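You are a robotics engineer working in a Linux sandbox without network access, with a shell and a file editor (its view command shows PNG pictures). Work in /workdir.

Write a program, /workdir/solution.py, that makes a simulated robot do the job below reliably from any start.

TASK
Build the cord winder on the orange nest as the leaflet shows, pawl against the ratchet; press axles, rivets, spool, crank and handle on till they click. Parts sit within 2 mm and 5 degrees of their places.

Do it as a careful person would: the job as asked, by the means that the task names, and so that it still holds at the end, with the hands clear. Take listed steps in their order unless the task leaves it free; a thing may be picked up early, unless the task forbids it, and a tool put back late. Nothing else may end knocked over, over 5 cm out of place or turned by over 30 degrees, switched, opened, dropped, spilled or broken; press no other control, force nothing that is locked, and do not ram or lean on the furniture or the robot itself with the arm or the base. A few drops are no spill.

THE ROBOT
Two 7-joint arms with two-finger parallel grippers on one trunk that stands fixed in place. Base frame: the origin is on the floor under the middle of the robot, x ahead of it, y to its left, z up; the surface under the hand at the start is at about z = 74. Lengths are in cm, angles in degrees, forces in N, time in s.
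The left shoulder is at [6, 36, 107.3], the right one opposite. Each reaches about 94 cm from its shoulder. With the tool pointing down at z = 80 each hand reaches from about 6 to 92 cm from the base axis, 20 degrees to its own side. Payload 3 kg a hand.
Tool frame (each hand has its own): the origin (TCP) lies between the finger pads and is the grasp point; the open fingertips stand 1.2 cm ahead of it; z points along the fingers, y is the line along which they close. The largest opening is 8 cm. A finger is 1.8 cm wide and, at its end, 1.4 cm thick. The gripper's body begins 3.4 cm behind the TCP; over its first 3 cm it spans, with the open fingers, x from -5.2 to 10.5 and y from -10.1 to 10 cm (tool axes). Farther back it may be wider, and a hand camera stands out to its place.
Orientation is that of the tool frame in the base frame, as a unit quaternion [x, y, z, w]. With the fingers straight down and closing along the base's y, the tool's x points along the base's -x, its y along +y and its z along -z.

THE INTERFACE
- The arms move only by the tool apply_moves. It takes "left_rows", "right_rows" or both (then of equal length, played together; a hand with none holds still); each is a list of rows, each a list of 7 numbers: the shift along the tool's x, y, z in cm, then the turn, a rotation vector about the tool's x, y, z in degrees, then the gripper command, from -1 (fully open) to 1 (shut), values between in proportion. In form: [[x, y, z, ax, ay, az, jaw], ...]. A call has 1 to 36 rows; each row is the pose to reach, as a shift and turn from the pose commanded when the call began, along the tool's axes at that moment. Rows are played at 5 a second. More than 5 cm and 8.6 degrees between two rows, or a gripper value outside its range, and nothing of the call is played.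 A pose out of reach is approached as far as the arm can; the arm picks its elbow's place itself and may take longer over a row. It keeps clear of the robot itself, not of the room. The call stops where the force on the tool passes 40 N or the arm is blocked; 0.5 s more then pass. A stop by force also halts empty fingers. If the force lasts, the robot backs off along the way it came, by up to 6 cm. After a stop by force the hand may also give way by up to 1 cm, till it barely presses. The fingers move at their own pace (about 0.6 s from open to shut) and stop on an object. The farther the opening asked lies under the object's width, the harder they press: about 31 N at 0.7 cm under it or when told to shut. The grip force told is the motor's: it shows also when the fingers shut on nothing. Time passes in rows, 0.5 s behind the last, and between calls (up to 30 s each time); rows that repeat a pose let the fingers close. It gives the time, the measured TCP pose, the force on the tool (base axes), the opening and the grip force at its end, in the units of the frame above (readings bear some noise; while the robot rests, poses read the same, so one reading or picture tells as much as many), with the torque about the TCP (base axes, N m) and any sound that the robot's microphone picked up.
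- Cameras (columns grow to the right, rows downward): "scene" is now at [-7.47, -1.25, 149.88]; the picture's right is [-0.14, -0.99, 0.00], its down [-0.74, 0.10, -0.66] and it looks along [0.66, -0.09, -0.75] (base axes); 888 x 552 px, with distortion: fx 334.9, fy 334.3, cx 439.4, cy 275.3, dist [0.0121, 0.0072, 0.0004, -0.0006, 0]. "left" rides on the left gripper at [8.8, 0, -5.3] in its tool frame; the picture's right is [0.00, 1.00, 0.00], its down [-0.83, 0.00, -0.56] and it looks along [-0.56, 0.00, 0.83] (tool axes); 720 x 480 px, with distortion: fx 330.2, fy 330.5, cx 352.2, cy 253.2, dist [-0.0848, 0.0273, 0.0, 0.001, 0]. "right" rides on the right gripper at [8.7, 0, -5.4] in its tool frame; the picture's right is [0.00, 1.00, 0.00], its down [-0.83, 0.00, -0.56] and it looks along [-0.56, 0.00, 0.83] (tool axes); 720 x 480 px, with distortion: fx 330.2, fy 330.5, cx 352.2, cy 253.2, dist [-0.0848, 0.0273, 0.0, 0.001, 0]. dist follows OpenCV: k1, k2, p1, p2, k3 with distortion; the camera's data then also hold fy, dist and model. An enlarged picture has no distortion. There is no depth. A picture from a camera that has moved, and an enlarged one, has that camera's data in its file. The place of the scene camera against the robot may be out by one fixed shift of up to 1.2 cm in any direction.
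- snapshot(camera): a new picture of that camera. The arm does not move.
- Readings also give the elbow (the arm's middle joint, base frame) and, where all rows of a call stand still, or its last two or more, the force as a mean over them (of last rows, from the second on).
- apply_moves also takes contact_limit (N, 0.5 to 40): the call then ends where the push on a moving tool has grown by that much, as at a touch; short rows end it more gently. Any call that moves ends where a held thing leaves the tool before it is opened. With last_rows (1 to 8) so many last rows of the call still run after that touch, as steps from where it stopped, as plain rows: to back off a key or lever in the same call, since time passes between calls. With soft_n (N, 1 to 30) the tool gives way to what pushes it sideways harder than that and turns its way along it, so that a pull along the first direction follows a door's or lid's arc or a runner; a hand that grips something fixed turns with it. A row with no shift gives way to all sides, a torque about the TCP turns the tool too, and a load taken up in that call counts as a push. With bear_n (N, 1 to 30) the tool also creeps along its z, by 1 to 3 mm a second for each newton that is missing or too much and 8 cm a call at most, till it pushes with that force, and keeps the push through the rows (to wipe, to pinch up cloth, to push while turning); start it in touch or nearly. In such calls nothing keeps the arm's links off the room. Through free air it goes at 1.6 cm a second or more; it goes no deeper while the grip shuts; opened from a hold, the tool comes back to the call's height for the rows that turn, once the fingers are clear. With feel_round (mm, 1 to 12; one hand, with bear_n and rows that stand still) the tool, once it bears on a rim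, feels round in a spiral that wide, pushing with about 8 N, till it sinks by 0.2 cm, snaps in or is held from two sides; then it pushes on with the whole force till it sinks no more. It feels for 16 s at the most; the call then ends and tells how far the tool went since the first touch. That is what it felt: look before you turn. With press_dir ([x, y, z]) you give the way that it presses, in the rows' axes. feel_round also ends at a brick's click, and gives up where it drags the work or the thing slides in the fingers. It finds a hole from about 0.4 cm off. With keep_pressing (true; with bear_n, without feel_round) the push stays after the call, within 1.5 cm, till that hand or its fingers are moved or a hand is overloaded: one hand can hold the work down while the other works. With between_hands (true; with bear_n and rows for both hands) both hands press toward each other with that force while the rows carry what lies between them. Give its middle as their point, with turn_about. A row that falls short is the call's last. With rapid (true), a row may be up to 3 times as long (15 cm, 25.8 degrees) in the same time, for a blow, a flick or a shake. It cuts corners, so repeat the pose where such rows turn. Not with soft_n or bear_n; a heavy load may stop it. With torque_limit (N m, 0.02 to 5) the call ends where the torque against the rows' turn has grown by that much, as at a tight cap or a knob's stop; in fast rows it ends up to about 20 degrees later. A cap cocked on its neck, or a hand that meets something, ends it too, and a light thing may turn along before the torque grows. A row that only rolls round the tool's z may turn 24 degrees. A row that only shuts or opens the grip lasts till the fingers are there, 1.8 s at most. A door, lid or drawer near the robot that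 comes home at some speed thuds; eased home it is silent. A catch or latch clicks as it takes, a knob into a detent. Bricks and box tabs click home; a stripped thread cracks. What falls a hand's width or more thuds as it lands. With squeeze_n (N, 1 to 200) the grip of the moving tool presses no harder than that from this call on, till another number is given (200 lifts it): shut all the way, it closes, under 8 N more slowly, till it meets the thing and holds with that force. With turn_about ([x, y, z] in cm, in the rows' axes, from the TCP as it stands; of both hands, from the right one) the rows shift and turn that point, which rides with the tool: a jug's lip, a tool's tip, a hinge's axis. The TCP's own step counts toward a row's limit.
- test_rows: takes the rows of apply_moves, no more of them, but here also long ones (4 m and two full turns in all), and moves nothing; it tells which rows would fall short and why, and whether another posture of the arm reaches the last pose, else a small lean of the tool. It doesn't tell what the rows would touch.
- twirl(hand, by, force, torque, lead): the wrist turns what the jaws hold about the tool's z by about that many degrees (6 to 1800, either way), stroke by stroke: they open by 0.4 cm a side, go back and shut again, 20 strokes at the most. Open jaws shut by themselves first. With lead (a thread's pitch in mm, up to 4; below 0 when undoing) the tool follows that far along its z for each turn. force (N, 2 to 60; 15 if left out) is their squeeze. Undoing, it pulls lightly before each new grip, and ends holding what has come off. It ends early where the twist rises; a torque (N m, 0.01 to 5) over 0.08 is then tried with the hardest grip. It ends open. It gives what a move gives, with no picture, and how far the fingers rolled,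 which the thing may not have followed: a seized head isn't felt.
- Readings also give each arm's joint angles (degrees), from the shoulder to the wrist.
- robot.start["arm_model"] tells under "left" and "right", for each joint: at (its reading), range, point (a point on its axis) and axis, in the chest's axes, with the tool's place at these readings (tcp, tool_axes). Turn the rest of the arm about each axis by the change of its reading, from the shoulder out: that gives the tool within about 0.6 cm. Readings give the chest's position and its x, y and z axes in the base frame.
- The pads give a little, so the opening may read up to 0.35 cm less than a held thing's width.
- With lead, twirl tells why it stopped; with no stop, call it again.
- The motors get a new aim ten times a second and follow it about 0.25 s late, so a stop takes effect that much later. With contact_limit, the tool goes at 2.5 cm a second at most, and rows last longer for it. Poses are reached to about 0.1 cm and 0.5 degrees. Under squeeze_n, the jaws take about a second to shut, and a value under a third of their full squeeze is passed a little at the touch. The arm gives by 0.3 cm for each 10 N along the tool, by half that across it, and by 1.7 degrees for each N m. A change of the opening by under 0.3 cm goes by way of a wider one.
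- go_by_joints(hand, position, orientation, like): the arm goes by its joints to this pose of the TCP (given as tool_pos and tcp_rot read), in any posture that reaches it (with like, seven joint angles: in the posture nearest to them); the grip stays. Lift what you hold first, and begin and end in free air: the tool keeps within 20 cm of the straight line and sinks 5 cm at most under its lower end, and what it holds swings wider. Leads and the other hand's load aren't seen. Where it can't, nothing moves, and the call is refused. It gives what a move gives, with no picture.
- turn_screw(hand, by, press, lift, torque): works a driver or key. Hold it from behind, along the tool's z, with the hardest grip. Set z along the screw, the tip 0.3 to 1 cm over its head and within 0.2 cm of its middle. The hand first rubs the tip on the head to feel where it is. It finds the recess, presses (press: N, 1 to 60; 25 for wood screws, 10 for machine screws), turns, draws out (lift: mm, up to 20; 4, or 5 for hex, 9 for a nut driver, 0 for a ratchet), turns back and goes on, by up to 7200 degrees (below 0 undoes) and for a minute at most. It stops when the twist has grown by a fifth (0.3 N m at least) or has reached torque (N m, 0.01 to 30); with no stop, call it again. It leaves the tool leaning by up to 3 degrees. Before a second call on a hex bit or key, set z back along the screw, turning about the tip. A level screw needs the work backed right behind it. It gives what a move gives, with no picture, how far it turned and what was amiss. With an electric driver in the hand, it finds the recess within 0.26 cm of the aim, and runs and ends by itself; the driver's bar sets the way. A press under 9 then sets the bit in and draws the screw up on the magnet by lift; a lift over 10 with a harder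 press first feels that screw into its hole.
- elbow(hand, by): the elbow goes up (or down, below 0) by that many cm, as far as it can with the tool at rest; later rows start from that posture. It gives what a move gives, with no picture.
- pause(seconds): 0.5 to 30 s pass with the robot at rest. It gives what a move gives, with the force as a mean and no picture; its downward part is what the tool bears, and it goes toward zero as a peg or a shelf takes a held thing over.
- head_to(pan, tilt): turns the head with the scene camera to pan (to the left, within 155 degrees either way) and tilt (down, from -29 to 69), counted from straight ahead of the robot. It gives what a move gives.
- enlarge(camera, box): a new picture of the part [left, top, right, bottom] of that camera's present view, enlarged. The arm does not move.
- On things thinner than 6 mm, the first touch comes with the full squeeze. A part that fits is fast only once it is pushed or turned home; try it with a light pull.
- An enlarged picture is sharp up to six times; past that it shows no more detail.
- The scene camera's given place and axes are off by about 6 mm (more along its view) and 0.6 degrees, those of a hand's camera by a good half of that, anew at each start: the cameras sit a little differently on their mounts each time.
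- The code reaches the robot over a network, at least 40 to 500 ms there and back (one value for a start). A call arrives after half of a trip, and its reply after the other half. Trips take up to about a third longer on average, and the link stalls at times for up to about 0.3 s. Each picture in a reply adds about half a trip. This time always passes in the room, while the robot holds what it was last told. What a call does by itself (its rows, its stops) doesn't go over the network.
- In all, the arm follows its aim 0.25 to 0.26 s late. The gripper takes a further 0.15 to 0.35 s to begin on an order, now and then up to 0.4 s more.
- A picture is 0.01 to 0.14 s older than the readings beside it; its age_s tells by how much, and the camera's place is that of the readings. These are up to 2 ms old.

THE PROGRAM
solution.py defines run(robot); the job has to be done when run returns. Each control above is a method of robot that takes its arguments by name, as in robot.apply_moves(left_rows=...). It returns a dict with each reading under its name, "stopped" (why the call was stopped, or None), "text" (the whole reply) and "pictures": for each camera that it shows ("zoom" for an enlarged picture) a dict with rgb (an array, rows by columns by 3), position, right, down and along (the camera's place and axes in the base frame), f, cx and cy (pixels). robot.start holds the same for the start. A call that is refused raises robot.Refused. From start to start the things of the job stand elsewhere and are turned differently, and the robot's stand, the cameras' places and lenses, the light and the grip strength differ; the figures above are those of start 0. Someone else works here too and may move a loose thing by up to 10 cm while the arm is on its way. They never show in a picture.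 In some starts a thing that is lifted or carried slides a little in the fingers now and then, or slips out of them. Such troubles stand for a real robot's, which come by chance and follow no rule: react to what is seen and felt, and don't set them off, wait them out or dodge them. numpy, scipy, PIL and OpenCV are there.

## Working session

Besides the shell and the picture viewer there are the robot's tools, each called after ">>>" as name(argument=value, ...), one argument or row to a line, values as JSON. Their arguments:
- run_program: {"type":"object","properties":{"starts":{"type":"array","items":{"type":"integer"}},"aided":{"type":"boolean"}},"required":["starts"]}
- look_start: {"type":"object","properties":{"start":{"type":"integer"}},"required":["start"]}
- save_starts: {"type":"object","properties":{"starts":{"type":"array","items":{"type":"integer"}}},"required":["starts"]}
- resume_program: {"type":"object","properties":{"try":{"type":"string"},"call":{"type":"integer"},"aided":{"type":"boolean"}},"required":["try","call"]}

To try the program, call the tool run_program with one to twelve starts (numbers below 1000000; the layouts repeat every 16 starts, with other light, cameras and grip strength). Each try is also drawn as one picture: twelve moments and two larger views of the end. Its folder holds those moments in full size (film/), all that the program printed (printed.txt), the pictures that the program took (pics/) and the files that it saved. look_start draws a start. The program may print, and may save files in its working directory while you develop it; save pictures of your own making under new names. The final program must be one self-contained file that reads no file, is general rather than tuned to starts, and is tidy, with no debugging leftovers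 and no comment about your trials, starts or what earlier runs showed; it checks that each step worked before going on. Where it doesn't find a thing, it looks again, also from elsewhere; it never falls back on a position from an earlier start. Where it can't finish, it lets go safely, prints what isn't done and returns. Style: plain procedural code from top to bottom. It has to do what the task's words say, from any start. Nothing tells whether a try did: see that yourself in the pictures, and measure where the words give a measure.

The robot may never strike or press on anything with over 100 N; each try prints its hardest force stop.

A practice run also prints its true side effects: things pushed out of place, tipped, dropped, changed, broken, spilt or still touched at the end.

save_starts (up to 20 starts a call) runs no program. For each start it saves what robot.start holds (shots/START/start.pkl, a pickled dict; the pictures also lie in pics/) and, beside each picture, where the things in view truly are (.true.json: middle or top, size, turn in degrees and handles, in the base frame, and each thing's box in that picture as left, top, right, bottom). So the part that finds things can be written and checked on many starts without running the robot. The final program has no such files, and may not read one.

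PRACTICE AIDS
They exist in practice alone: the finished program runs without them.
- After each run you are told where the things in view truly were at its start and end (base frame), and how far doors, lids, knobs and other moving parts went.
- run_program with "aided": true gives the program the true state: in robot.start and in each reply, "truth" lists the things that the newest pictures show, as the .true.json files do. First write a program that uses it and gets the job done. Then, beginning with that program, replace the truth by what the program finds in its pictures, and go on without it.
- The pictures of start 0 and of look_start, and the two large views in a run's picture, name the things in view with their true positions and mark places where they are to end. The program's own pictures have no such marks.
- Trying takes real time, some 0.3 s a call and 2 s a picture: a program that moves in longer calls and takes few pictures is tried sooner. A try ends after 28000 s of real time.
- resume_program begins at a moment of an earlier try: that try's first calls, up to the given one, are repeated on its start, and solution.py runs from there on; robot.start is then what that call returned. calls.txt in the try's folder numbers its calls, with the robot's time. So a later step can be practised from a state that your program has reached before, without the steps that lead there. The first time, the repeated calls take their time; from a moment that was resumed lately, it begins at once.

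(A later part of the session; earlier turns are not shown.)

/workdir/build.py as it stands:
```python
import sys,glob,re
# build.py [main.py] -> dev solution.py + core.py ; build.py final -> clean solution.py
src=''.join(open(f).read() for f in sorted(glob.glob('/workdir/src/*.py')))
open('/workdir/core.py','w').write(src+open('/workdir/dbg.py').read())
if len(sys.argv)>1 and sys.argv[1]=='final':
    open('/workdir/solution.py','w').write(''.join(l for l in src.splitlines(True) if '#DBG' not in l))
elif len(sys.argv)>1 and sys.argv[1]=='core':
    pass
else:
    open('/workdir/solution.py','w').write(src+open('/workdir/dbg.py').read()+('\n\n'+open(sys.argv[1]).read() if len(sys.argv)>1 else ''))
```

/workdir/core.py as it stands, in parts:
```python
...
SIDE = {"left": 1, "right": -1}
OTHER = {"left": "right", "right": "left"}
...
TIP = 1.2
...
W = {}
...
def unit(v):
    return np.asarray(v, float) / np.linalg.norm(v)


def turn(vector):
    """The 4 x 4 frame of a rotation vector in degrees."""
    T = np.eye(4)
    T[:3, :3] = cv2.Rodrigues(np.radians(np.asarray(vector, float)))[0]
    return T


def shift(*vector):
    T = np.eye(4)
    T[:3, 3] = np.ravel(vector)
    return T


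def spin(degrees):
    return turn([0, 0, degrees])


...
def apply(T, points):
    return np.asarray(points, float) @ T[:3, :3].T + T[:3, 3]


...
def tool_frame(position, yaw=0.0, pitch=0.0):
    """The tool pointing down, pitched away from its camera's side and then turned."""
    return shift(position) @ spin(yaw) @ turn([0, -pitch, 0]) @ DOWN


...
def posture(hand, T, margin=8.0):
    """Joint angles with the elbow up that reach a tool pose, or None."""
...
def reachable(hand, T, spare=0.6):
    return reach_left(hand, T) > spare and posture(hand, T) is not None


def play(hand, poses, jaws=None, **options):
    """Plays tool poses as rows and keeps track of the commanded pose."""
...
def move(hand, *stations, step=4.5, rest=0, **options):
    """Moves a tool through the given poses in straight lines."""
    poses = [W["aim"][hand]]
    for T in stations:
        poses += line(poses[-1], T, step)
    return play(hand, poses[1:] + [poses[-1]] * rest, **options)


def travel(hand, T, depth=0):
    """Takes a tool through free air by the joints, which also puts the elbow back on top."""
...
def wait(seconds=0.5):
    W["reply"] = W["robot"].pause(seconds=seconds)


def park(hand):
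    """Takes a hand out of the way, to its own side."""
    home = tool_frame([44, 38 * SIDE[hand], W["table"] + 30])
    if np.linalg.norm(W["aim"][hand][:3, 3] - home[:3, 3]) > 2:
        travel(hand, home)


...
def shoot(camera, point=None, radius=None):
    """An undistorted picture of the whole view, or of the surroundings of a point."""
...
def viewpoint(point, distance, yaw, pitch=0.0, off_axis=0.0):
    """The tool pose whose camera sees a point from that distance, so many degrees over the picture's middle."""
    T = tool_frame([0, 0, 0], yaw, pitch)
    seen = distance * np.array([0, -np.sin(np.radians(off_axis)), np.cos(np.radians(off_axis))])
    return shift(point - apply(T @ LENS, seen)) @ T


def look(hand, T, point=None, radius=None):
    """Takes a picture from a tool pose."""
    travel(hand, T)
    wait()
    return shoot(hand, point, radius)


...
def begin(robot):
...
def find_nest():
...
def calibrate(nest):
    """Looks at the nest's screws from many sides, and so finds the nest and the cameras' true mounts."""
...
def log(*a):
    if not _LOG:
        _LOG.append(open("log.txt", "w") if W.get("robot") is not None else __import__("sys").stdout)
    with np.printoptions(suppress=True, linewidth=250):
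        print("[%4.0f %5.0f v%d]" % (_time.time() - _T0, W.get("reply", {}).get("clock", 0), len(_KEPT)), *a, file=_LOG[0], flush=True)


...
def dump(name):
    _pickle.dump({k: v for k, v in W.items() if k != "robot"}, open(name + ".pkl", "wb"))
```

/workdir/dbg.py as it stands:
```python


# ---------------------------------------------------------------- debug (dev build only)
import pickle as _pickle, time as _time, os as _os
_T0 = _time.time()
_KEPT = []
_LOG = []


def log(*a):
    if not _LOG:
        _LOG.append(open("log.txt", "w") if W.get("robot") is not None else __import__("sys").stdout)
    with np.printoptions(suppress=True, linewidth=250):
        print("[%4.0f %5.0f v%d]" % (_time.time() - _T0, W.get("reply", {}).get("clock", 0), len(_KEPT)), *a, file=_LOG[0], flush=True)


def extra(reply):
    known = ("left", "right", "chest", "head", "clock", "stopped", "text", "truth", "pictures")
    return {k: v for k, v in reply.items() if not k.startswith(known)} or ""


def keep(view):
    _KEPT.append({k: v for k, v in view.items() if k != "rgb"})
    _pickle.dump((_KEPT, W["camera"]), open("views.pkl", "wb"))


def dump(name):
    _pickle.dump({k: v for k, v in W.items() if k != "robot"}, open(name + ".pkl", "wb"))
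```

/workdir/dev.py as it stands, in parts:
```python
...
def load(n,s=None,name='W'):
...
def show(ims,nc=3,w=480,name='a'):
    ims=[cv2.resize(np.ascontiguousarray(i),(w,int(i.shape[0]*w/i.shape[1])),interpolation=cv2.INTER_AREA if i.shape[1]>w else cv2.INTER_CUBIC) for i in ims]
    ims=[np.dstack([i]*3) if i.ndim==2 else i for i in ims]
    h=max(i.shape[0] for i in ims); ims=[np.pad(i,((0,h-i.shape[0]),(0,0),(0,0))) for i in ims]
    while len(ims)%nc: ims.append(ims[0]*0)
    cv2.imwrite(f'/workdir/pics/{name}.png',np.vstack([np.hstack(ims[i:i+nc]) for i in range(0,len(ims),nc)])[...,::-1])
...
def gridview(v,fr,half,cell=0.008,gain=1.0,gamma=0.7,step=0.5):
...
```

View /workdir/pics/a.png

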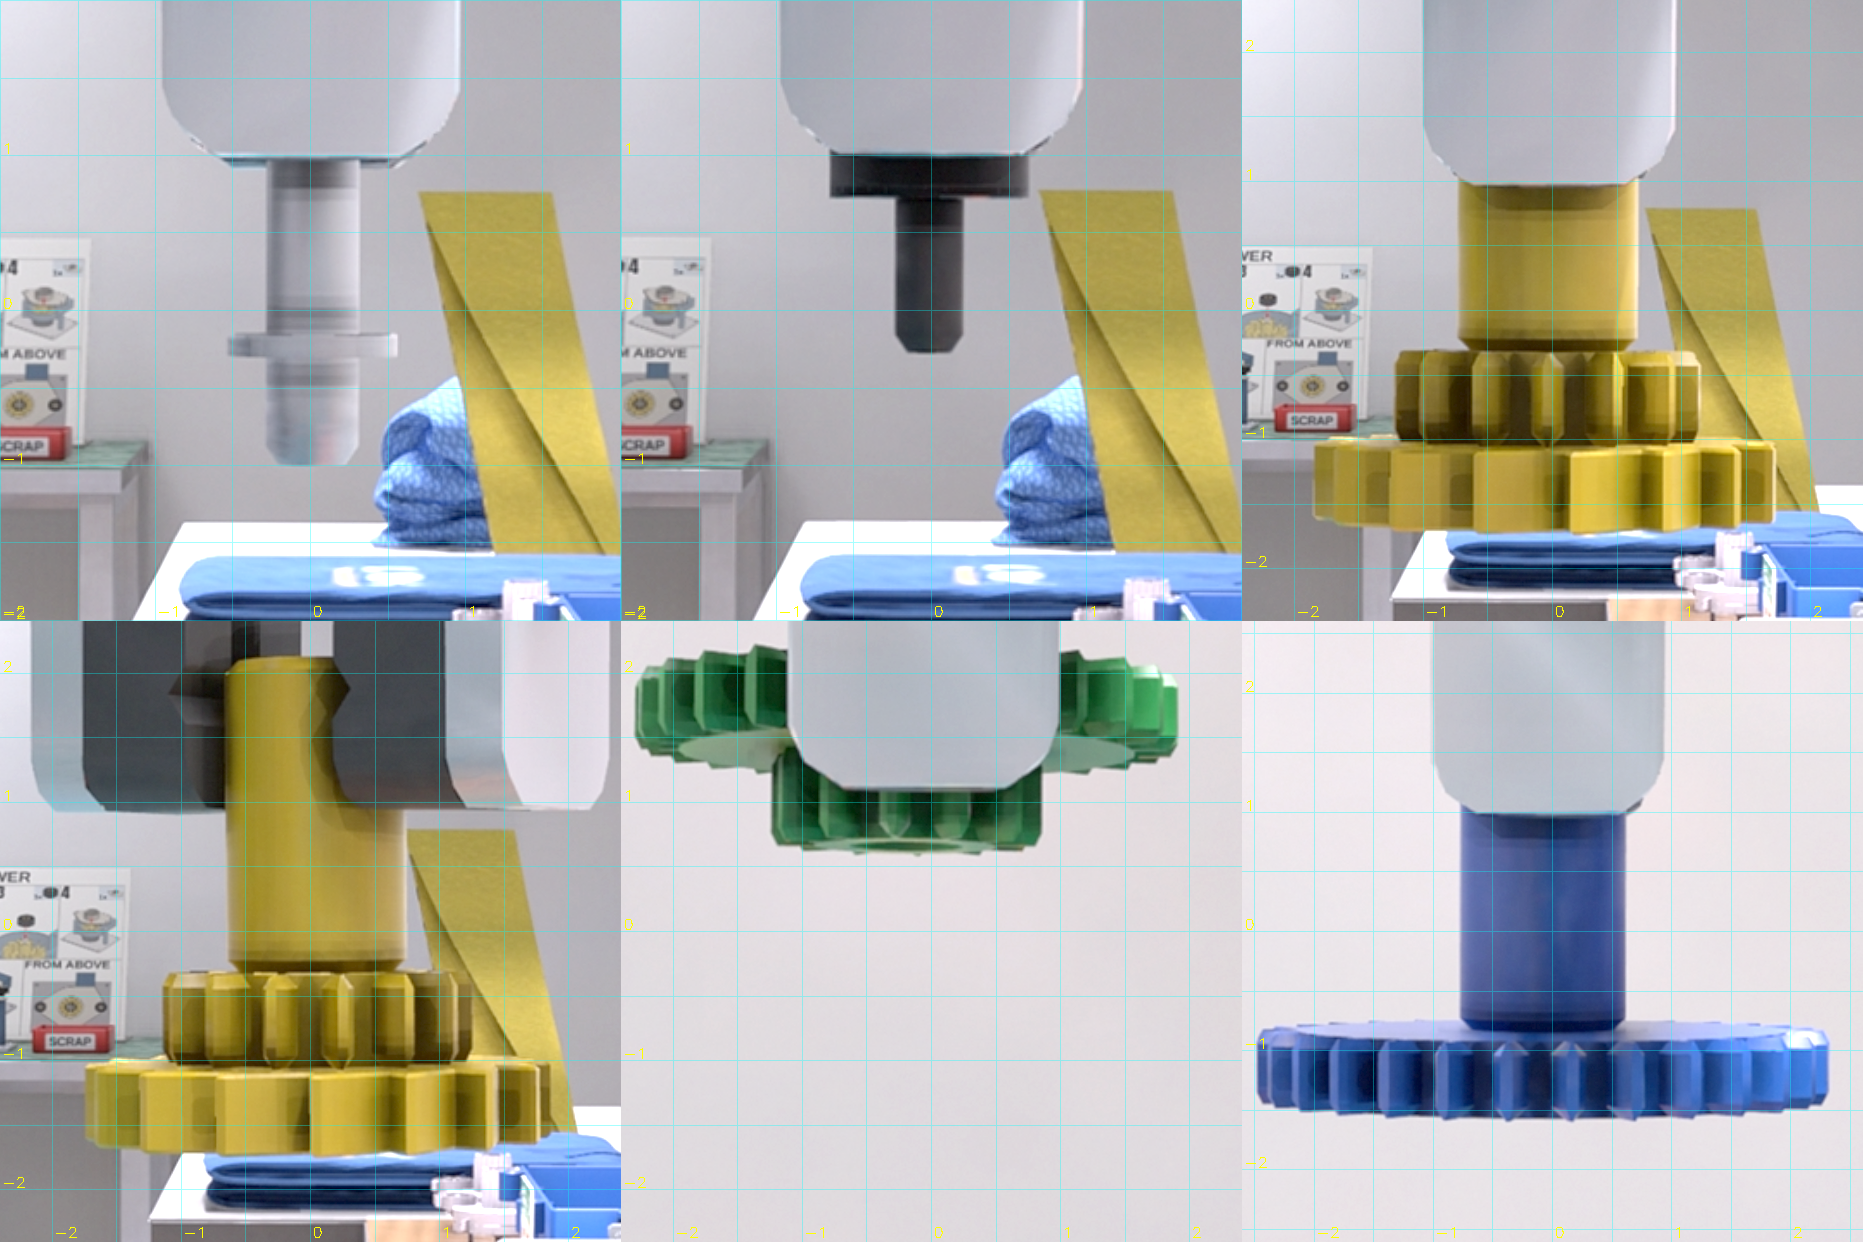

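```bash
cd /workdir; cat > t.py <<'EOF'
from dev import *
V=load(13)
ims=[]
for i,p,h,yaw in ((32,[67.9,13.1,75.8],2.,170),(37,[64.9,-4,75.8],2.,78),(62,[53.1,-23.1,75.3],2.4,-80),(70,[67.6,-25.3,75.8],2.6,-84),(49,[69.9,-10.2,74.8],1,0)):
    v=V[i]; ims.append(gridview(v,shift(p)@spin(yaw),(h,h),2*h/620,1.2))
ims.append(V[33]['rgb'][::-1,::-1])
show(ims,3,621)
ims=[]
for i,p,yaw in ((44,[81,1.5,74.9],-90),(46,[80.2,-16.2,76.7],-88)):
    v=V[i]; ims.append(gridview(v,shift(p)@spin(yaw),(8.7,3.4),0.0095,1.0,1.0))
show(ims,1,1832,'b')
show([V[i]['rgb'][::-1,::-1] for i in (45,47,48,34,35,36)],3,620,'c')
EOF
python3 t.py
```

```text
(no output)
```

View /workdir/pics/a.png

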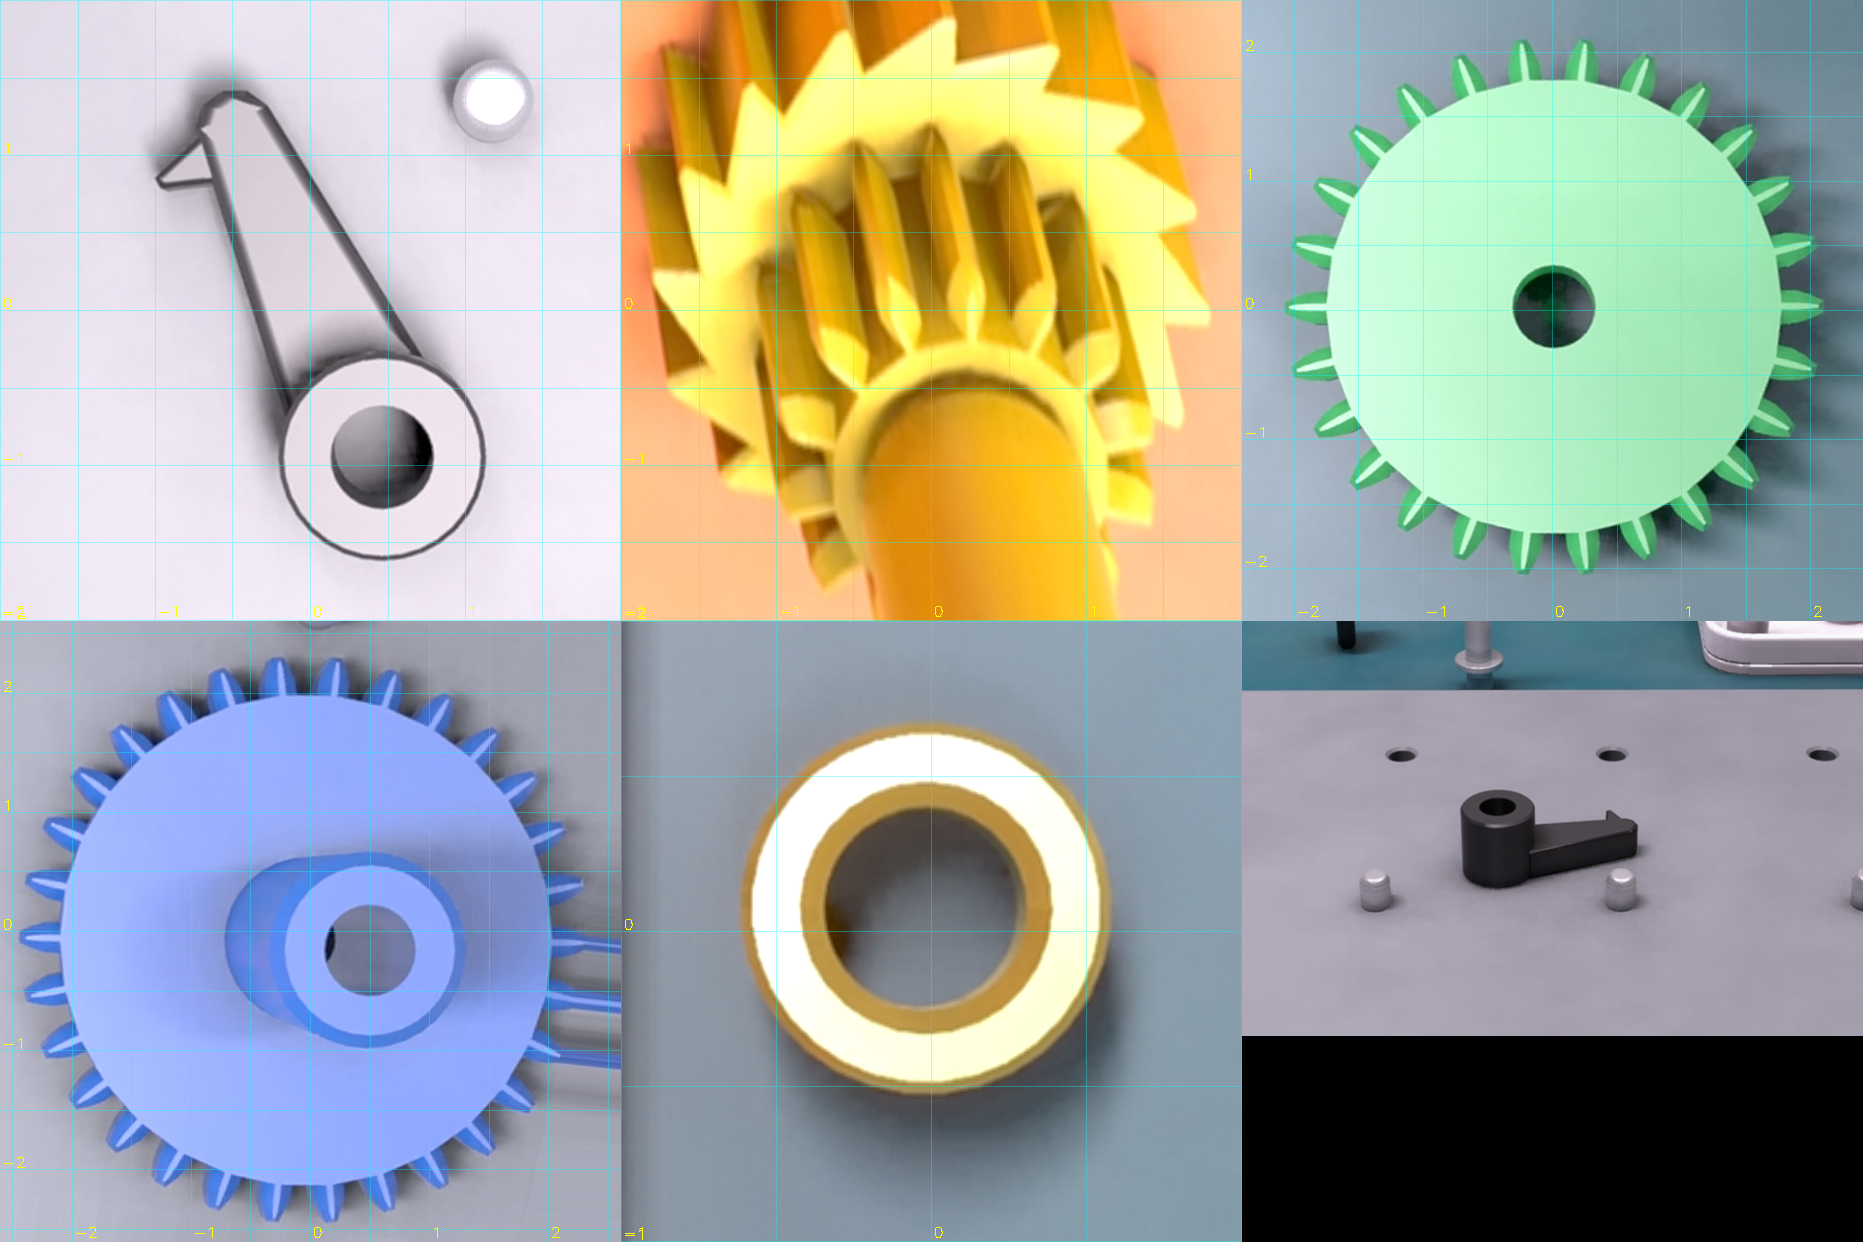

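View /workdir/pics/b.png

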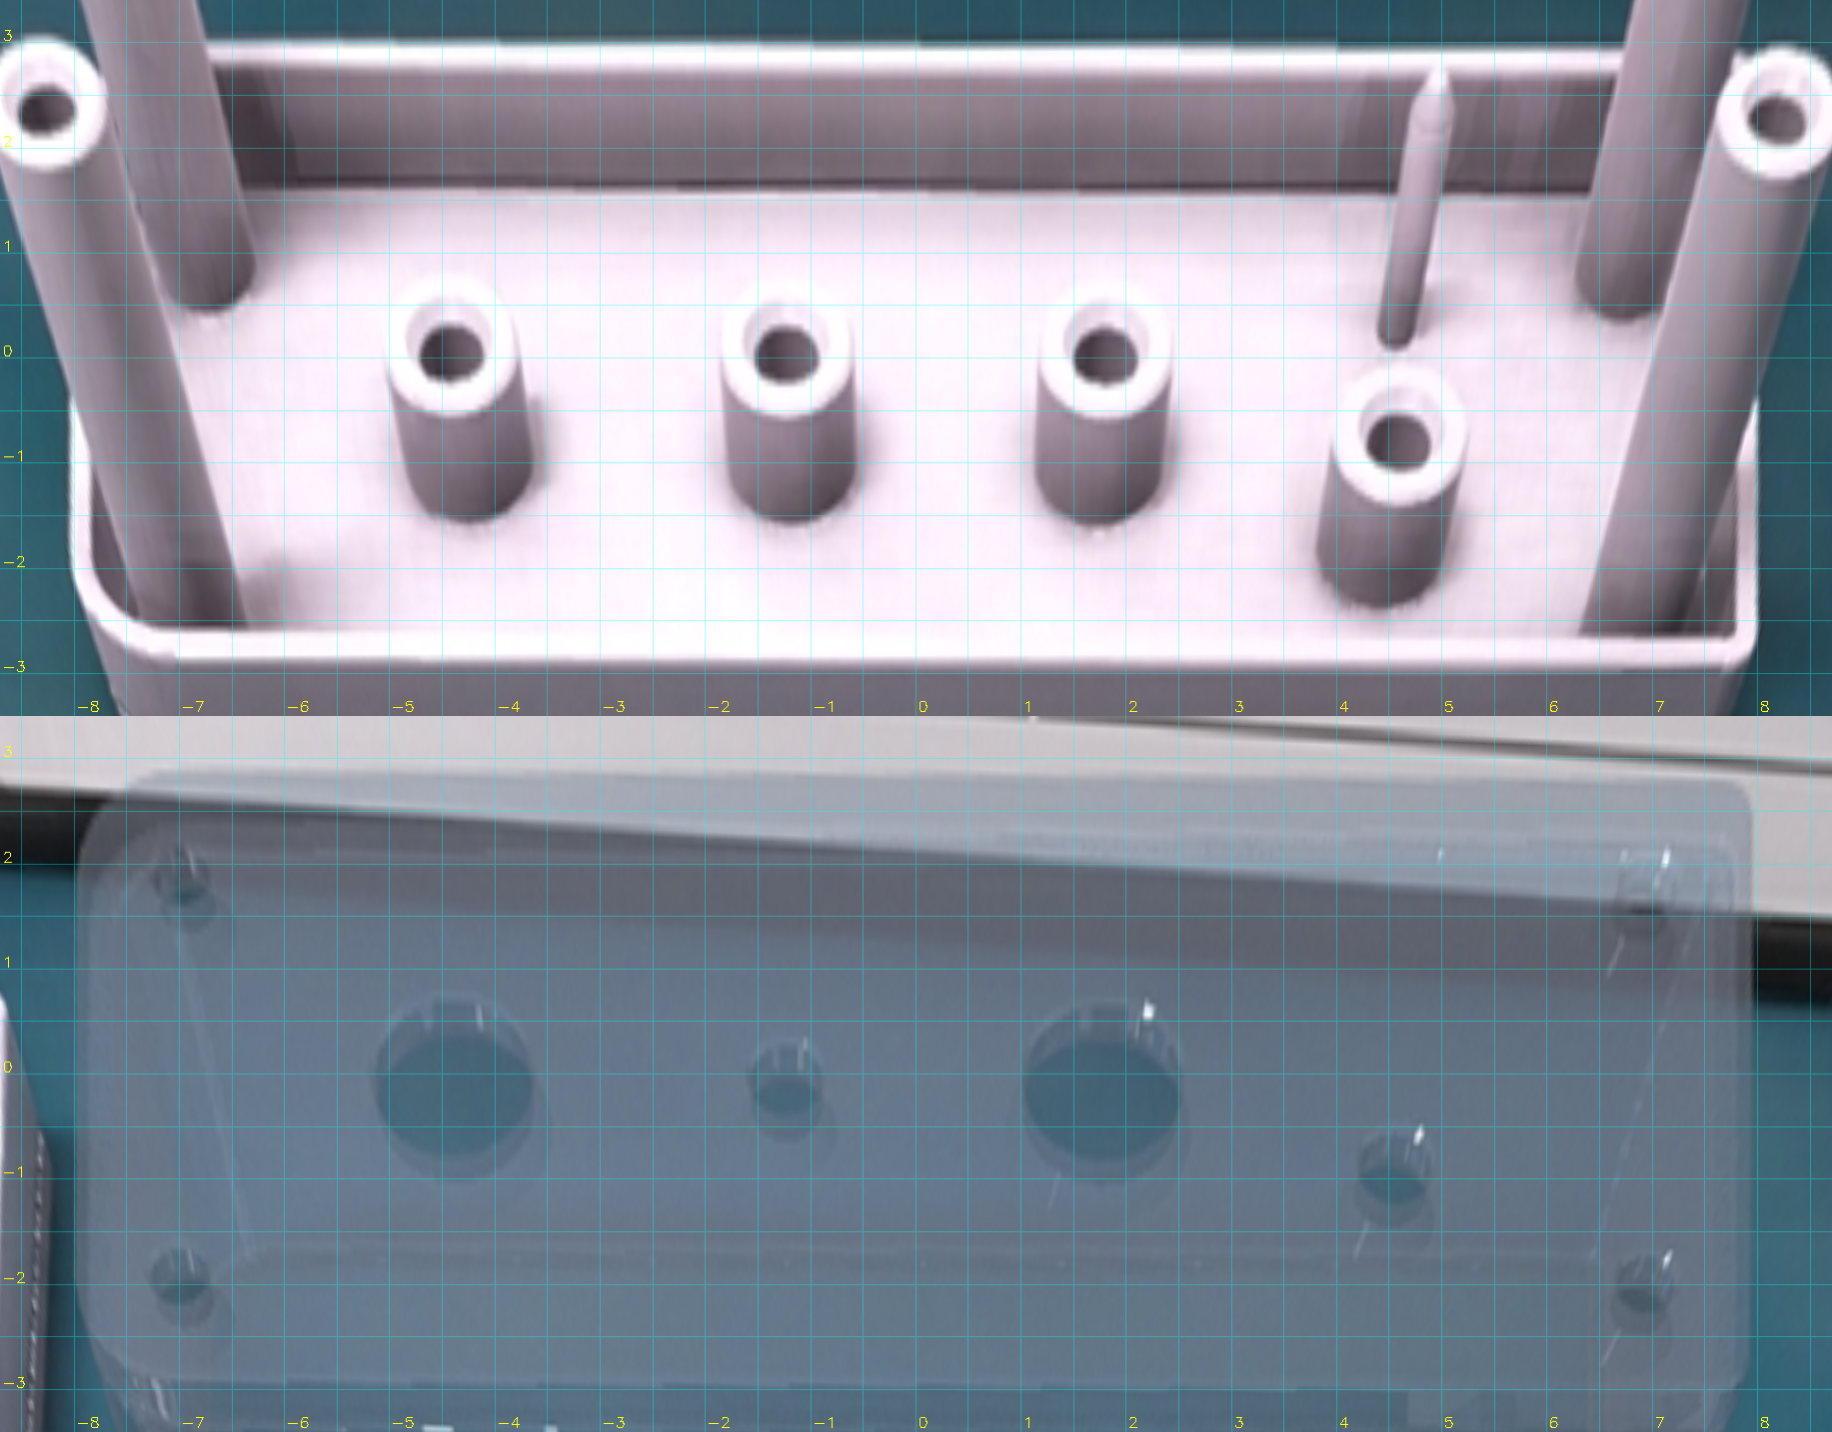

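View /workdir/pics/c.png

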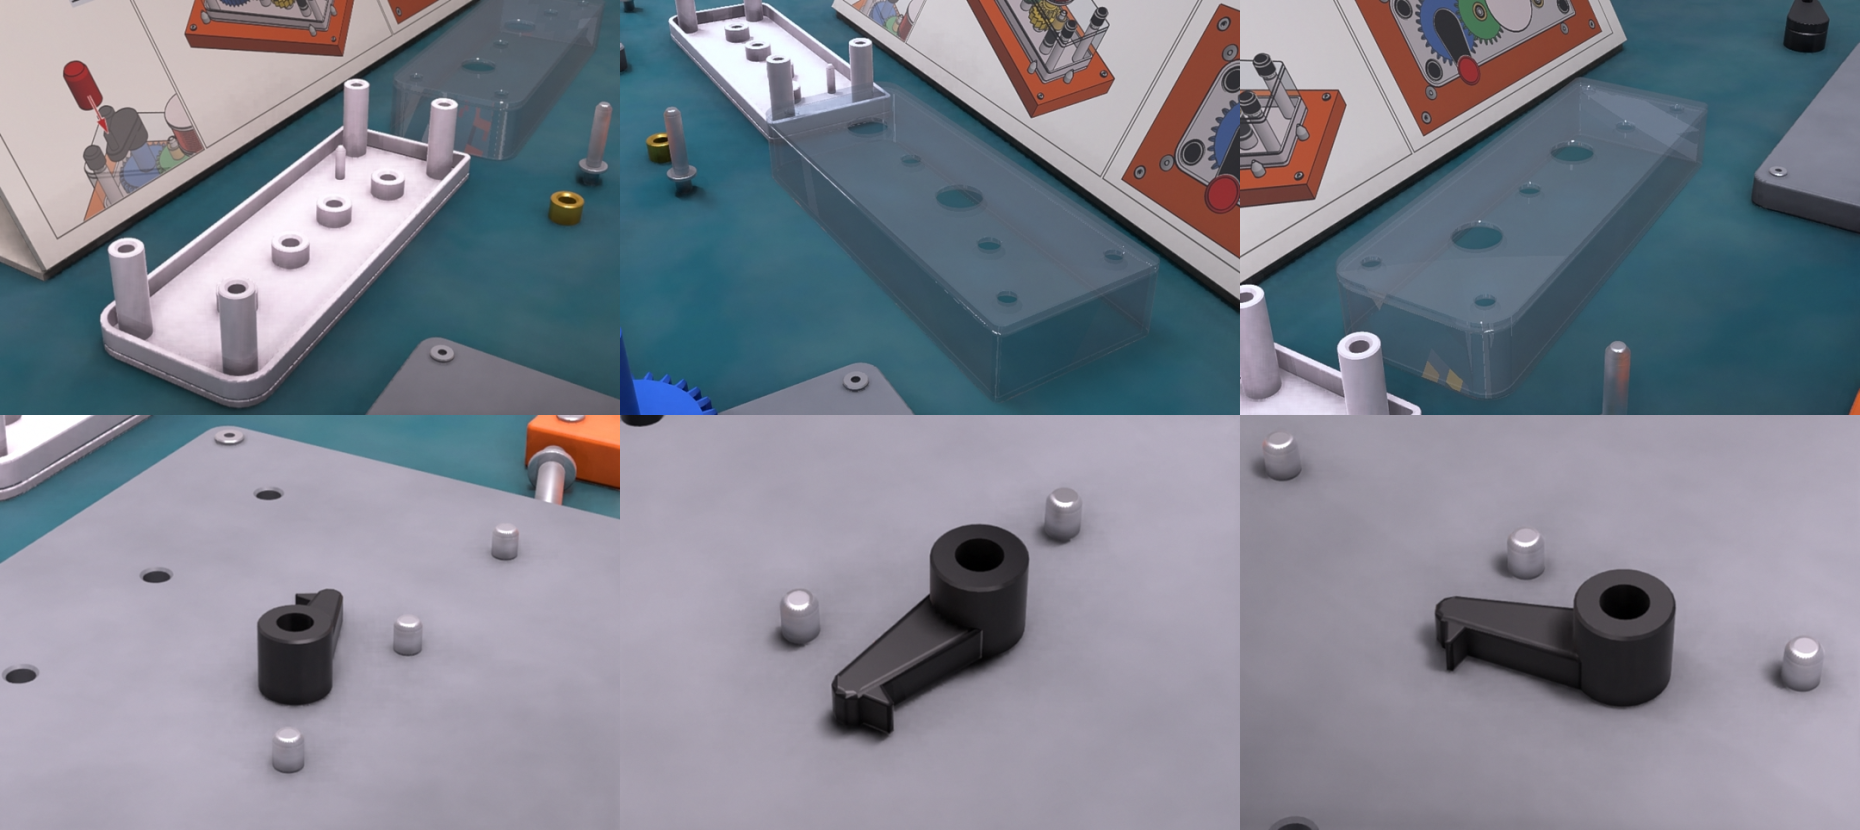

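```bash
cd /workdir
cat > t.py <<'EOF'
from dev import *
V=load(13)
def F(p,z,x):
    T=shift(p); z=unit(z); x=unit(np.array(x)-z*(z@x)); T[:3,:3]=np.c_[x,np.cross(z,x),z]; return T
for S in ([50,0,98],[58,0,100]):
  for z in ([0,-1,0],[0,-1,-1],[0,-1,-.5],[.5,-1,0],[.5,-1,-.5]):
    for x in ([0,0,1],[-1,0,0],[1,0,0],[0,0,-1]):
        q=posture('left',F(S,z,x)); print(S,z,x,None if q is None else np.round(q))
EOF
python3 t.py
```

```text
[50, 0, 98] [0, -1, 0] [0, 0, 1] [ 18.  16.   3. 134. 108.  79.  27.]
[50, 0, 98] [0, -1, 0] [-1, 0, 0] [ 18.  16.   3. 134. 108.  79. -63.]
[50, 0, 98] [0, -1, 0] [1, 0, 0] None
[50, 0, 98] [0, -1, 0] [0, 0, -1] [  18.   16.    3.  134.  108.   79. -153.]
[50, 0, 98] [0, -1, -1] [0, 0, 1] [ 30.   5.   4. 132.  72.  38.  66.]
[50, 0, 98] [0, -1, -1] [-1, 0, 0] [ 30.   5.   4. 132.  72.  38. -24.]
[50, 0, 98] [0, -1, -1] [1, 0, 0] None
[50, 0, 98] [0, -1, -1] [0, 0, -1] [  30.    5.    4.  132.   72.   38. -114.]
[50, 0, 98] [0, -1, -0.5] [0, 0, 1] [ 25.   8.   4. 133.  93.  52.  45.]
[50, 0, 98] [0, -1, -0.5] [-1, 0, 0] [ 25.   8.   4. 133.  93.  52. -45.]
[50, 0, 98] [0, -1, -0.5] [1, 0, 0] None
[50, 0, 98] [0, -1, -0.5] [0, 0, -1] [  25.    8.    4.  133.   93.   52. -135.]
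[50, 0, 98] [0.5, -1, 0] [0, 0, 1] [ 27.   9.   2. 145. 143.  68.  15.]
[50, 0, 98] [0.5, -1, 0] [-1, 0, 0] [ 27.   9.   2. 145. 143.  68. -75.]
[50, 0, 98] [0.5, -1, 0] [1, 0, 0] [ 27.   9.   2. 145. 143.  68. 105.]
[50, 0, 98] [0.5, -1, 0] [0, 0, -1] [  27.    9.    2.  145.  143.   68. -165.]
[50, 0, 98] [0.5, -1, -0.5] [0, 0, 1] [ 33.   4.   3. 138. 132.  34.  30.]
[50, 0, 98] [0.5, -1, -0.5] [-1, 0, 0] [ 33.   4.   3. 138. 132.  34. -71.]
[50, 0, 98] [0.5, -1, -0.5] [1, 0, 0] [ 33.   4.   3. 138. 132.  34. 109.]
[50, 0, 98] [0.5, -1, -0.5] [0, 0, -1] [  33.    4.    3.  138.  132.   34. -150.]
[58, 0, 100] [0, -1, 0] [0, 0, 1] [ 13.  23.   5. 121. 104.  78.  35.]
[58, 0, 100] [0, -1, 0] [-1, 0, 0] [ 13.  23.   5. 121. 104.  78. -55.]
[58, 0, 100] [0, -1, 0] [1, 0, 0] None
[58, 0, 100] [0, -1, 0] [0, 0, -1] [  13.   23.    5.  121.  104.   78. -145.]
[58, 0, 100] [0, -1, -1] [0, 0, 1] [ 24.  14.   5. 118.  63.  43.  72.]
[58, 0, 100] [0, -1, -1] [-1, 0, 0] [ 24.  14.   5. 118.  63.  43. -18.]
[58, 0, 100] [0, -1, -1] [1, 0, 0] [  24.   14.    5.  118.   63.   43. -198.]
[58, 0, 100] [0, -1, -1] [0, 0, -1] [  24.   14.    5.  118.   63.   43. -108.]
[58, 0, 100] [0, -1, -0.5] [0, 0, 1] [ 19.  16.   5. 120.  85.  54.  52.]
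[58, 0, 100] [0, -1, -0.5] [-1, 0, 0] [ 19.  16.   5. 120.  85.  54. -38.]
[58, 0, 100] [0, -1, -0.5] [1, 0, 0] None
[58, 0, 100] [0, -1, -0.5] [0, 0, -1] [  19.   16.    5.  120.   85.   54. -128.]
[58, 0, 100] [0.5, -1, 0] [0, 0, 1] [ 23.  15.   3. 132. 137.  64.  22.]
[58, 0, 100] [0.5, -1, 0] [-1, 0, 0] [ 23.  15.   3. 132. 137.  64. -68.]
[58, 0, 100] [0.5, -1, 0] [1, 0, 0] None
[58, 0, 100] [0.5, -1, 0] [0, 0, -1] [  23.   15.    3.  132.  137.   64. -158.]
[58, 0, 100] [0.5, -1, -0.5] [0, 0, 1] [ 28.  11.   3. 126. 120.  34.  40.]
[58, 0, 100] [0.5, -1, -0.5] [-1, 0, 0] [ 28.  11.   3. 126. 120.  34. -61.]
[58, 0, 100] [0.5, -1, -0.5] [1, 0, 0] None
[58, 0, 100] [0.5, -1, -0.5] [0, 0, -1] [  28.   11.    3.  126.  120.   34. -140.]
```

```bash
cd /workdir; cat > m.py <<'EOF'
def F(p,z,x):
    T=shift(p); z=unit(z); x=unit(np.array(x)-z*(z@x)); T[:3,:3]=np.c_[x,np.cross(z,x),z]; return T
def jaw(hand,w,n=4):
    return play(hand,[W["aim"][hand]]*n,[w]*n)
def run(robot):
    begin(robot)
    nest = find_nest()
    nest = W["nest"] = calibrate(nest)
    W["n0"] = len(_KEPT)
    W["index"] = {}
    # handover test
    G = tool_frame([52.1,12.4,75.2+TIP])
    travel("left", shift(0,0,8) @ G); jaw("left",3); move("left",G,step=1.5,rest=2); jaw("left",0,8); move("left",shift(0,0,8)@G,step=2)
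    travel("left", tool_frame([52,12,100]))
    A = F([52,1,100],[0,-1,0],[0,0,1])
    travel("left", A)
    B = F([52,1-2.75,100],[0,1,0],[0,0,1])
    travel("right", B @ shift(0,0,-8)); jaw("right",3)
    idx = W["index"]["hand"] = [len(_KEPT)]
    shoot("right", apply(A,[0,0,2]), 3.5)
    r = move("right", B, step=1.5, rest=2); log(r["text"])
    idx.append(len(_KEPT)); shoot("right", apply(A,[0,0,2]), 3.5)
    jaw("right",0,8); jaw("left",3)
    move("left", A @ shift(0,0,-6), step=2)
    idx.append(len(_KEPT)); shoot("left", apply(A,[0,0,1]), 3.5)
    idx.append(len(_KEPT)); shoot("right", apply(A,[0,0,1]), 3.5)
    # 100 degree approach, other hand beside
    for ang, roll in ((80,0),(90,0),(60,90)):
        C = A @ shift(0,0,0.9) @ turn([0,ang,0]) @ spin(roll) @ shift(0,0,-1.0)
        try:
            travel("left", C @ shift(0,0,-8))
            r = move("left", C, step=1.5, rest=2); log(ang, r["text"][:300])
            idx.append(len(_KEPT)); shoot("left")
            move("left", C @ shift(0,0,-8), step=2)
        except Trouble as e: log(ang, e)
    travel("left", A @ shift(0,0,-8)); move("left", A, step=1.5, rest=2); jaw("left",0,8); jaw("right",3); move("right", B @ shift(0,0,-8), step=2); jaw("right",8)
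    park("right")
    travel("left", tool_frame([52,12,100])); travel("left", shift(0,0,8) @ G); move("left",G,step=1,rest=2); jaw("left",3); move("left",shift(0,0,8)@G,step=2); jaw("left",8)
    things = [("handle",[51.5,-10.9,75.2],"right",2.2,75.5),("spool",[65.8,-32.3,76.4],"right",3,76.5),("crank",[78.2,-40.7,75],"right",3,None)]
    for name, p, hand, rad, tip in things:
        p = np.array(p, float)
        s = SIDE[hand]
        park(OTHER[hand])
        idx = W["index"][name] = []
        for yaw, pitch, dist, off in ((0,-12,18,21),(0,30,36,0),(-60*s,25,30,0),(60*s,25,30,0),(-100*s,30,34,0),(-150*s,10,22,0)):
            T = viewpoint(p, dist, yaw, pitch, off)
            if not reachable(hand, T, 1) or T[0,3] > 81: continue
            idx.append(len(_KEPT))
            look(hand, T, p, rad)
        if tip is None: continue
        G = tool_frame([p[0], p[1], tip+TIP])
        travel(hand, shift(0,0,8) @ G)
        width = {"handle":4.5,"spool":7}[name]
        jaw(hand,width); move(hand, G, step=1.5, rest=2); r = jaw(hand,0,8)
        log("GRIP", name, r[hand+"_grip_width"], r[hand+"_finger_force"])
        move(hand, shift(0,0,8) @ G, step=2)
        S = np.array([52, 0, 100.])
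        o = OTHER[hand]
        travel(hand, tool_frame(S, 0))
        travel(o, viewpoint(S-[0,0,1.8], 24, 90*s, 55.8, 0))
        for yaw, pitch in ((0,0),(90*s,0),(-90*s,60)):
            H = tool_frame(S, yaw, pitch)
            if not reachable(hand, H): log("unreach", yaw, pitch); continue
            travel(hand, H); wait()
            idx.append(len(_KEPT)); shoot(o, apply(H,[0,0,1.4]), 3.2)
        park(o)
        travel(hand, shift(0,0,8) @ G)
        move(hand, G, step=1, rest=2); jaw(hand,width); move(hand, shift(0,0,8) @ G, step=2); jaw(hand,8)
    dump("W")
EOF
python3 build.py m.py
```

```text
(no output)
```

>>> run_program(
  starts=[9],
  aided=true,
)

```text
start 9: the program crashed; ended at 165 s after 109 calls; force stops 0; side effects: winder knob is still touched; picture: runs/014_start9/film.png
truly, at the start (base frame, cm): white gear case middle [81.0, 1.5, 75.7], turned -90.0 degrees; clear gear cover middle [80.2, -16.2, 75.3], turned -88.0 degrees; blue drive gear middle [68.3, -22.3, 77.0], turned -88.0 degrees; green idler gear middle [53.1, -23.1, 74.6], turned -80.0 degrees; yellow ratchet gear middle [64.9, -4.0, 77.0], turned 78.0 degrees; long black pawl middle [67.9, 13.1, 75.9], turned 170.0 degrees; brass spacer middle [69.9, -10.2, 74.4], turned -130.0 degrees; brass spacer middle [73.9, -5.2, 74.4], turned -148.0 degrees; steel axle middle [77.3, 14.8, 75.7], turned 91.0 degrees; steel axle middle [43.0, 6.7, 75.7], turned 41.0 degrees; steel axle middle [67.4, 3.2, 74.4], turned 0.0 degrees; steel axle middle [73.8, -8.4, 75.7], turned 128.0 degrees; black push rivet middle [55.6, 27.4, 74.9], turned 152.0 degrees; black push rivet middle [52.1, 12.4, 74.9], turned 114.0 degrees; black push rivet middle [61.0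, 2.2, 74.9], turned -166.0 degrees; black push rivet middle [79.8, 18.1, 74.9], turned -100.0 degrees
truly, at the end (base frame, cm): white gear case middle [81.0, 1.5, 75.7], turned -90.0 degrees; clear gear cover middle [80.2, -16.2, 75.3], turned -88.0 degrees; blue drive gear middle [68.3, -22.3, 77.0], turned -88.0 degrees; green idler gear middle [53.1, -23.1, 74.6], turned -80.0 degrees; yellow ratchet gear middle [64.9, -4.0, 77.0], turned 78.0 degrees; long black pawl middle [67.9, 13.1, 75.9], turned 170.0 degrees; brass spacer middle [69.9, -10.2, 74.4], turned -130.0 degrees; brass spacer middle [73.9, -5.2, 74.4], turned -148.0 degrees; steel axle middle [77.3, 14.8, 75.7], turned 91.0 degrees; steel axle middle [43.0, 6.7, 75.7], turned 41.0 degrees; steel axle middle [67.4, 3.2, 74.4], turned 0.0 degrees; steel axle middle [73.8, -8.4, 75.7], turned 128.0 degrees; black push rivet middle [55.6, 27.4, 74.9], turned 152.0 degrees; black push rivet middle [52.0, 12.4, 74.9], turned 110.0 degrees; black push rivet middle [61.0, 2.2, 74.9], turned -166.0 degrees; black push rivet middle [79.8, 18.1, 74.9], turned -100.0 degrees
Traceback (most recent call last):
  File "solution.py", line 201, in travel
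    W["reply"] = W["robot"].go_by_joints(hand=hand, position=T[:3, 3].tolist(), like=end.tolist(),
                 ~~~~~~~~~~~~~~~~~~~~~~~^^^^^^^^^^^^^^^^^^^^^^^^^^^^^^^^^^^^^^^^^^^^^^^^^^^^^^^^^^
Refused: it found no way there; nothing moved

During handling of the above exception, another exception occurred:

Traceback (most recent call last):
  File "solution.py", line 517, in run
    travel(hand, shift(0,0,8) @ G)
    ~~~~~~^^^^^^^^^^^^^^^^^^^^^^^^
  File "solution.py", line 204, in travel
    raise Trouble(f"a way was refused: {refusal}")
<run_path>.Trouble: a way was refused: it found no way there; nothing moved
```

```bash
cd /workdir; sed -n '/calib/,$p' runs/014_start9/log.txt | cut -c1-210 | sed -n '9,42p'; tail -5 runs/014_start9/log.txt | cut -c1-210; cat > t.py <<'EOF'
from dev import *
V=load(14)
show([v['rgb'] for v in V[12:]],5,380)
EOF
python3 t.py
```

```text
[  56    68 v12] travel left [52.02  9.31 99.93] miss [ 0.04  0.04 -0.03] like [ 23.   7.   1. 121.  24.  64.  33.] [23.0, 6.9, 0.6, 120.5, 23.8, 63.9, 32.0]  
[  56    69 v12] travel left [52.    6.48 99.94] miss [ 0.01 -0.03 -0.03] like [ 17.  12.   3. 118.  48.  72.  34.] [18.5, 12.1, 0.6, 118.0, 48.3, 72.8, 34.1]  
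[  58    72 v12] travel left [ 52.03   1.04 100.02] miss [0.03 0.04 0.02] like [ 16.  15.   3. 132. 106.  79.  31.] [13.4, 15.5, 5.8, 132.2, 105.5, 78.8, 30.6]  
[  59    74 v12] travel right [ 47.97 -23.85 102.  ] miss [-0.03  0.02 -0.01] like [ -1.  -5.   0. 136.  45.  76.  16.] [3.1, -4.8, -3.7, 135.8, 44.6, 75.9, 16.6]  
[  60    76 v12] travel right [ 52.    -9.73 100.  ] miss [0.   0.02 0.  ] like [  5.  13.   2. 136.  96.  86.  31.] [6.1, 12.8, 1.6, 136.2, 96.3, 85.7, 30.6]  
[  61    78 v12] play right 4 {} [ 51.99  -9.74 100.01] miss [-0.01  0.01  0.01] F [0.1, 0.7, -0.2] w 3.07  
[  63    80 v13] play right 8 {} [51.99 -1.77 99.96] miss [-0.01 -0.02 -0.04] F [0.3, -0.3, -0.2] w 3.07  
[  63    80 v13] clock: 80.2
left_tool_pos: [52.03, 1.04, 100.02]
left_tcp_rot: [0.5, -0.5, 0.5, 0.5]
left_force: [0.3, 0.3, -0.4]
left_mean force: [-0.02, -0.11, 0.05]
left_moment: [0.0, 0.04, 0.01]
left_grip_width: 1.12
left_finger_force: 39.6
left_joint angles: [13.4, 15.5, 5.8, 132.2, 105.4, 78.7, 30.6]
left_elbow: [21.72, 31.34, 135.5]
right_tool_pos: [51.99, -1.77, 99.96]
right_tcp_rot: [0.499, 0.502, 0.5, -0.499]
right_force: [0.3, -0.3, -0.2]
right_mean force: [-0.08, -0.13, 0.17]
right_moment: [-0.01, 0.0, 0.01]
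right_grip_width: 3.07
right_finger_force: 0.1
right_joint angles: [11.5, 15.2, 6.9, 132.6, 104.5, 78.9, 30.4]
right_elbow: [21.79, -31.96, 135.6]
right joints allow a turn about the tool's z of: [80.0, -240.0]
chest position: [0.01, 0.02, 107.3]
chest axes: [[1.0, 0.0, 0.0], [0.0, 1.0, 0.0], [0.0, 0.0, 1.0]]
head pan, tilt: [4.2, 48.3]
[  66    83 v14] play right 8 {} [52.   -1.77 99.96] miss [ 0.   -0.02 -0.04] F [0.6, -0.3, 0.3] w 0.31  
[  67    85 v14] play left 4 {} [ 52.01   1.03 100.02] miss [0.01 0.03 0.02] F [0.2, -0.7, -0.5] w 2.97  
[  68    86 v14] play left 3 {} [52.09  7.05 99.99] miss [ 0.09  0.05 -0.01] F [0.4, -0.5, 0.3] w 2.97  
[  69    86 v16] 80 a way was refused: it found no way there; nothing moved
[ 103   153 v20] travel right [52.02 -0.04 99.95] miss [ 0.02 -0.04 -0.05] like [ 38.  10.  -0. 116.  -0.  54.  38.] [34.6, 10.4, 3.5, 116.2, -0.6, 53.4, 38.6]  
[ 104   154 v21] unreach -90 0
[ 105   157 v21] travel right [52.05 -0.05 99.99] miss [ 0.04 -0.03  0.02] like [ 28.  10.   3. 119.  41.  55. -45.] [26.2, 10.3, 4.3, 119.1, 40.6, 54.3, -44.1]  
[ 108   160 v21] travel right [52.02 -0.03 99.99] miss [ 0.02 -0.03 -0.01] like [  24.    7.    4.  130.   87.   50. -128.] [19.7, 7.2, 8.8, 130.1, 86.2, 48.6, -128.0]  
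[ 111   165 v22] travel left [ 43.98  37.97 103.99] miss [-0.02 -0.03 -0.01] like [ -3. -28.   0. 151.  -0.  56.  -3.] [-3.0, -27.4, -0.1, 151.1, 0.2, 56.5, -3.1]  
```

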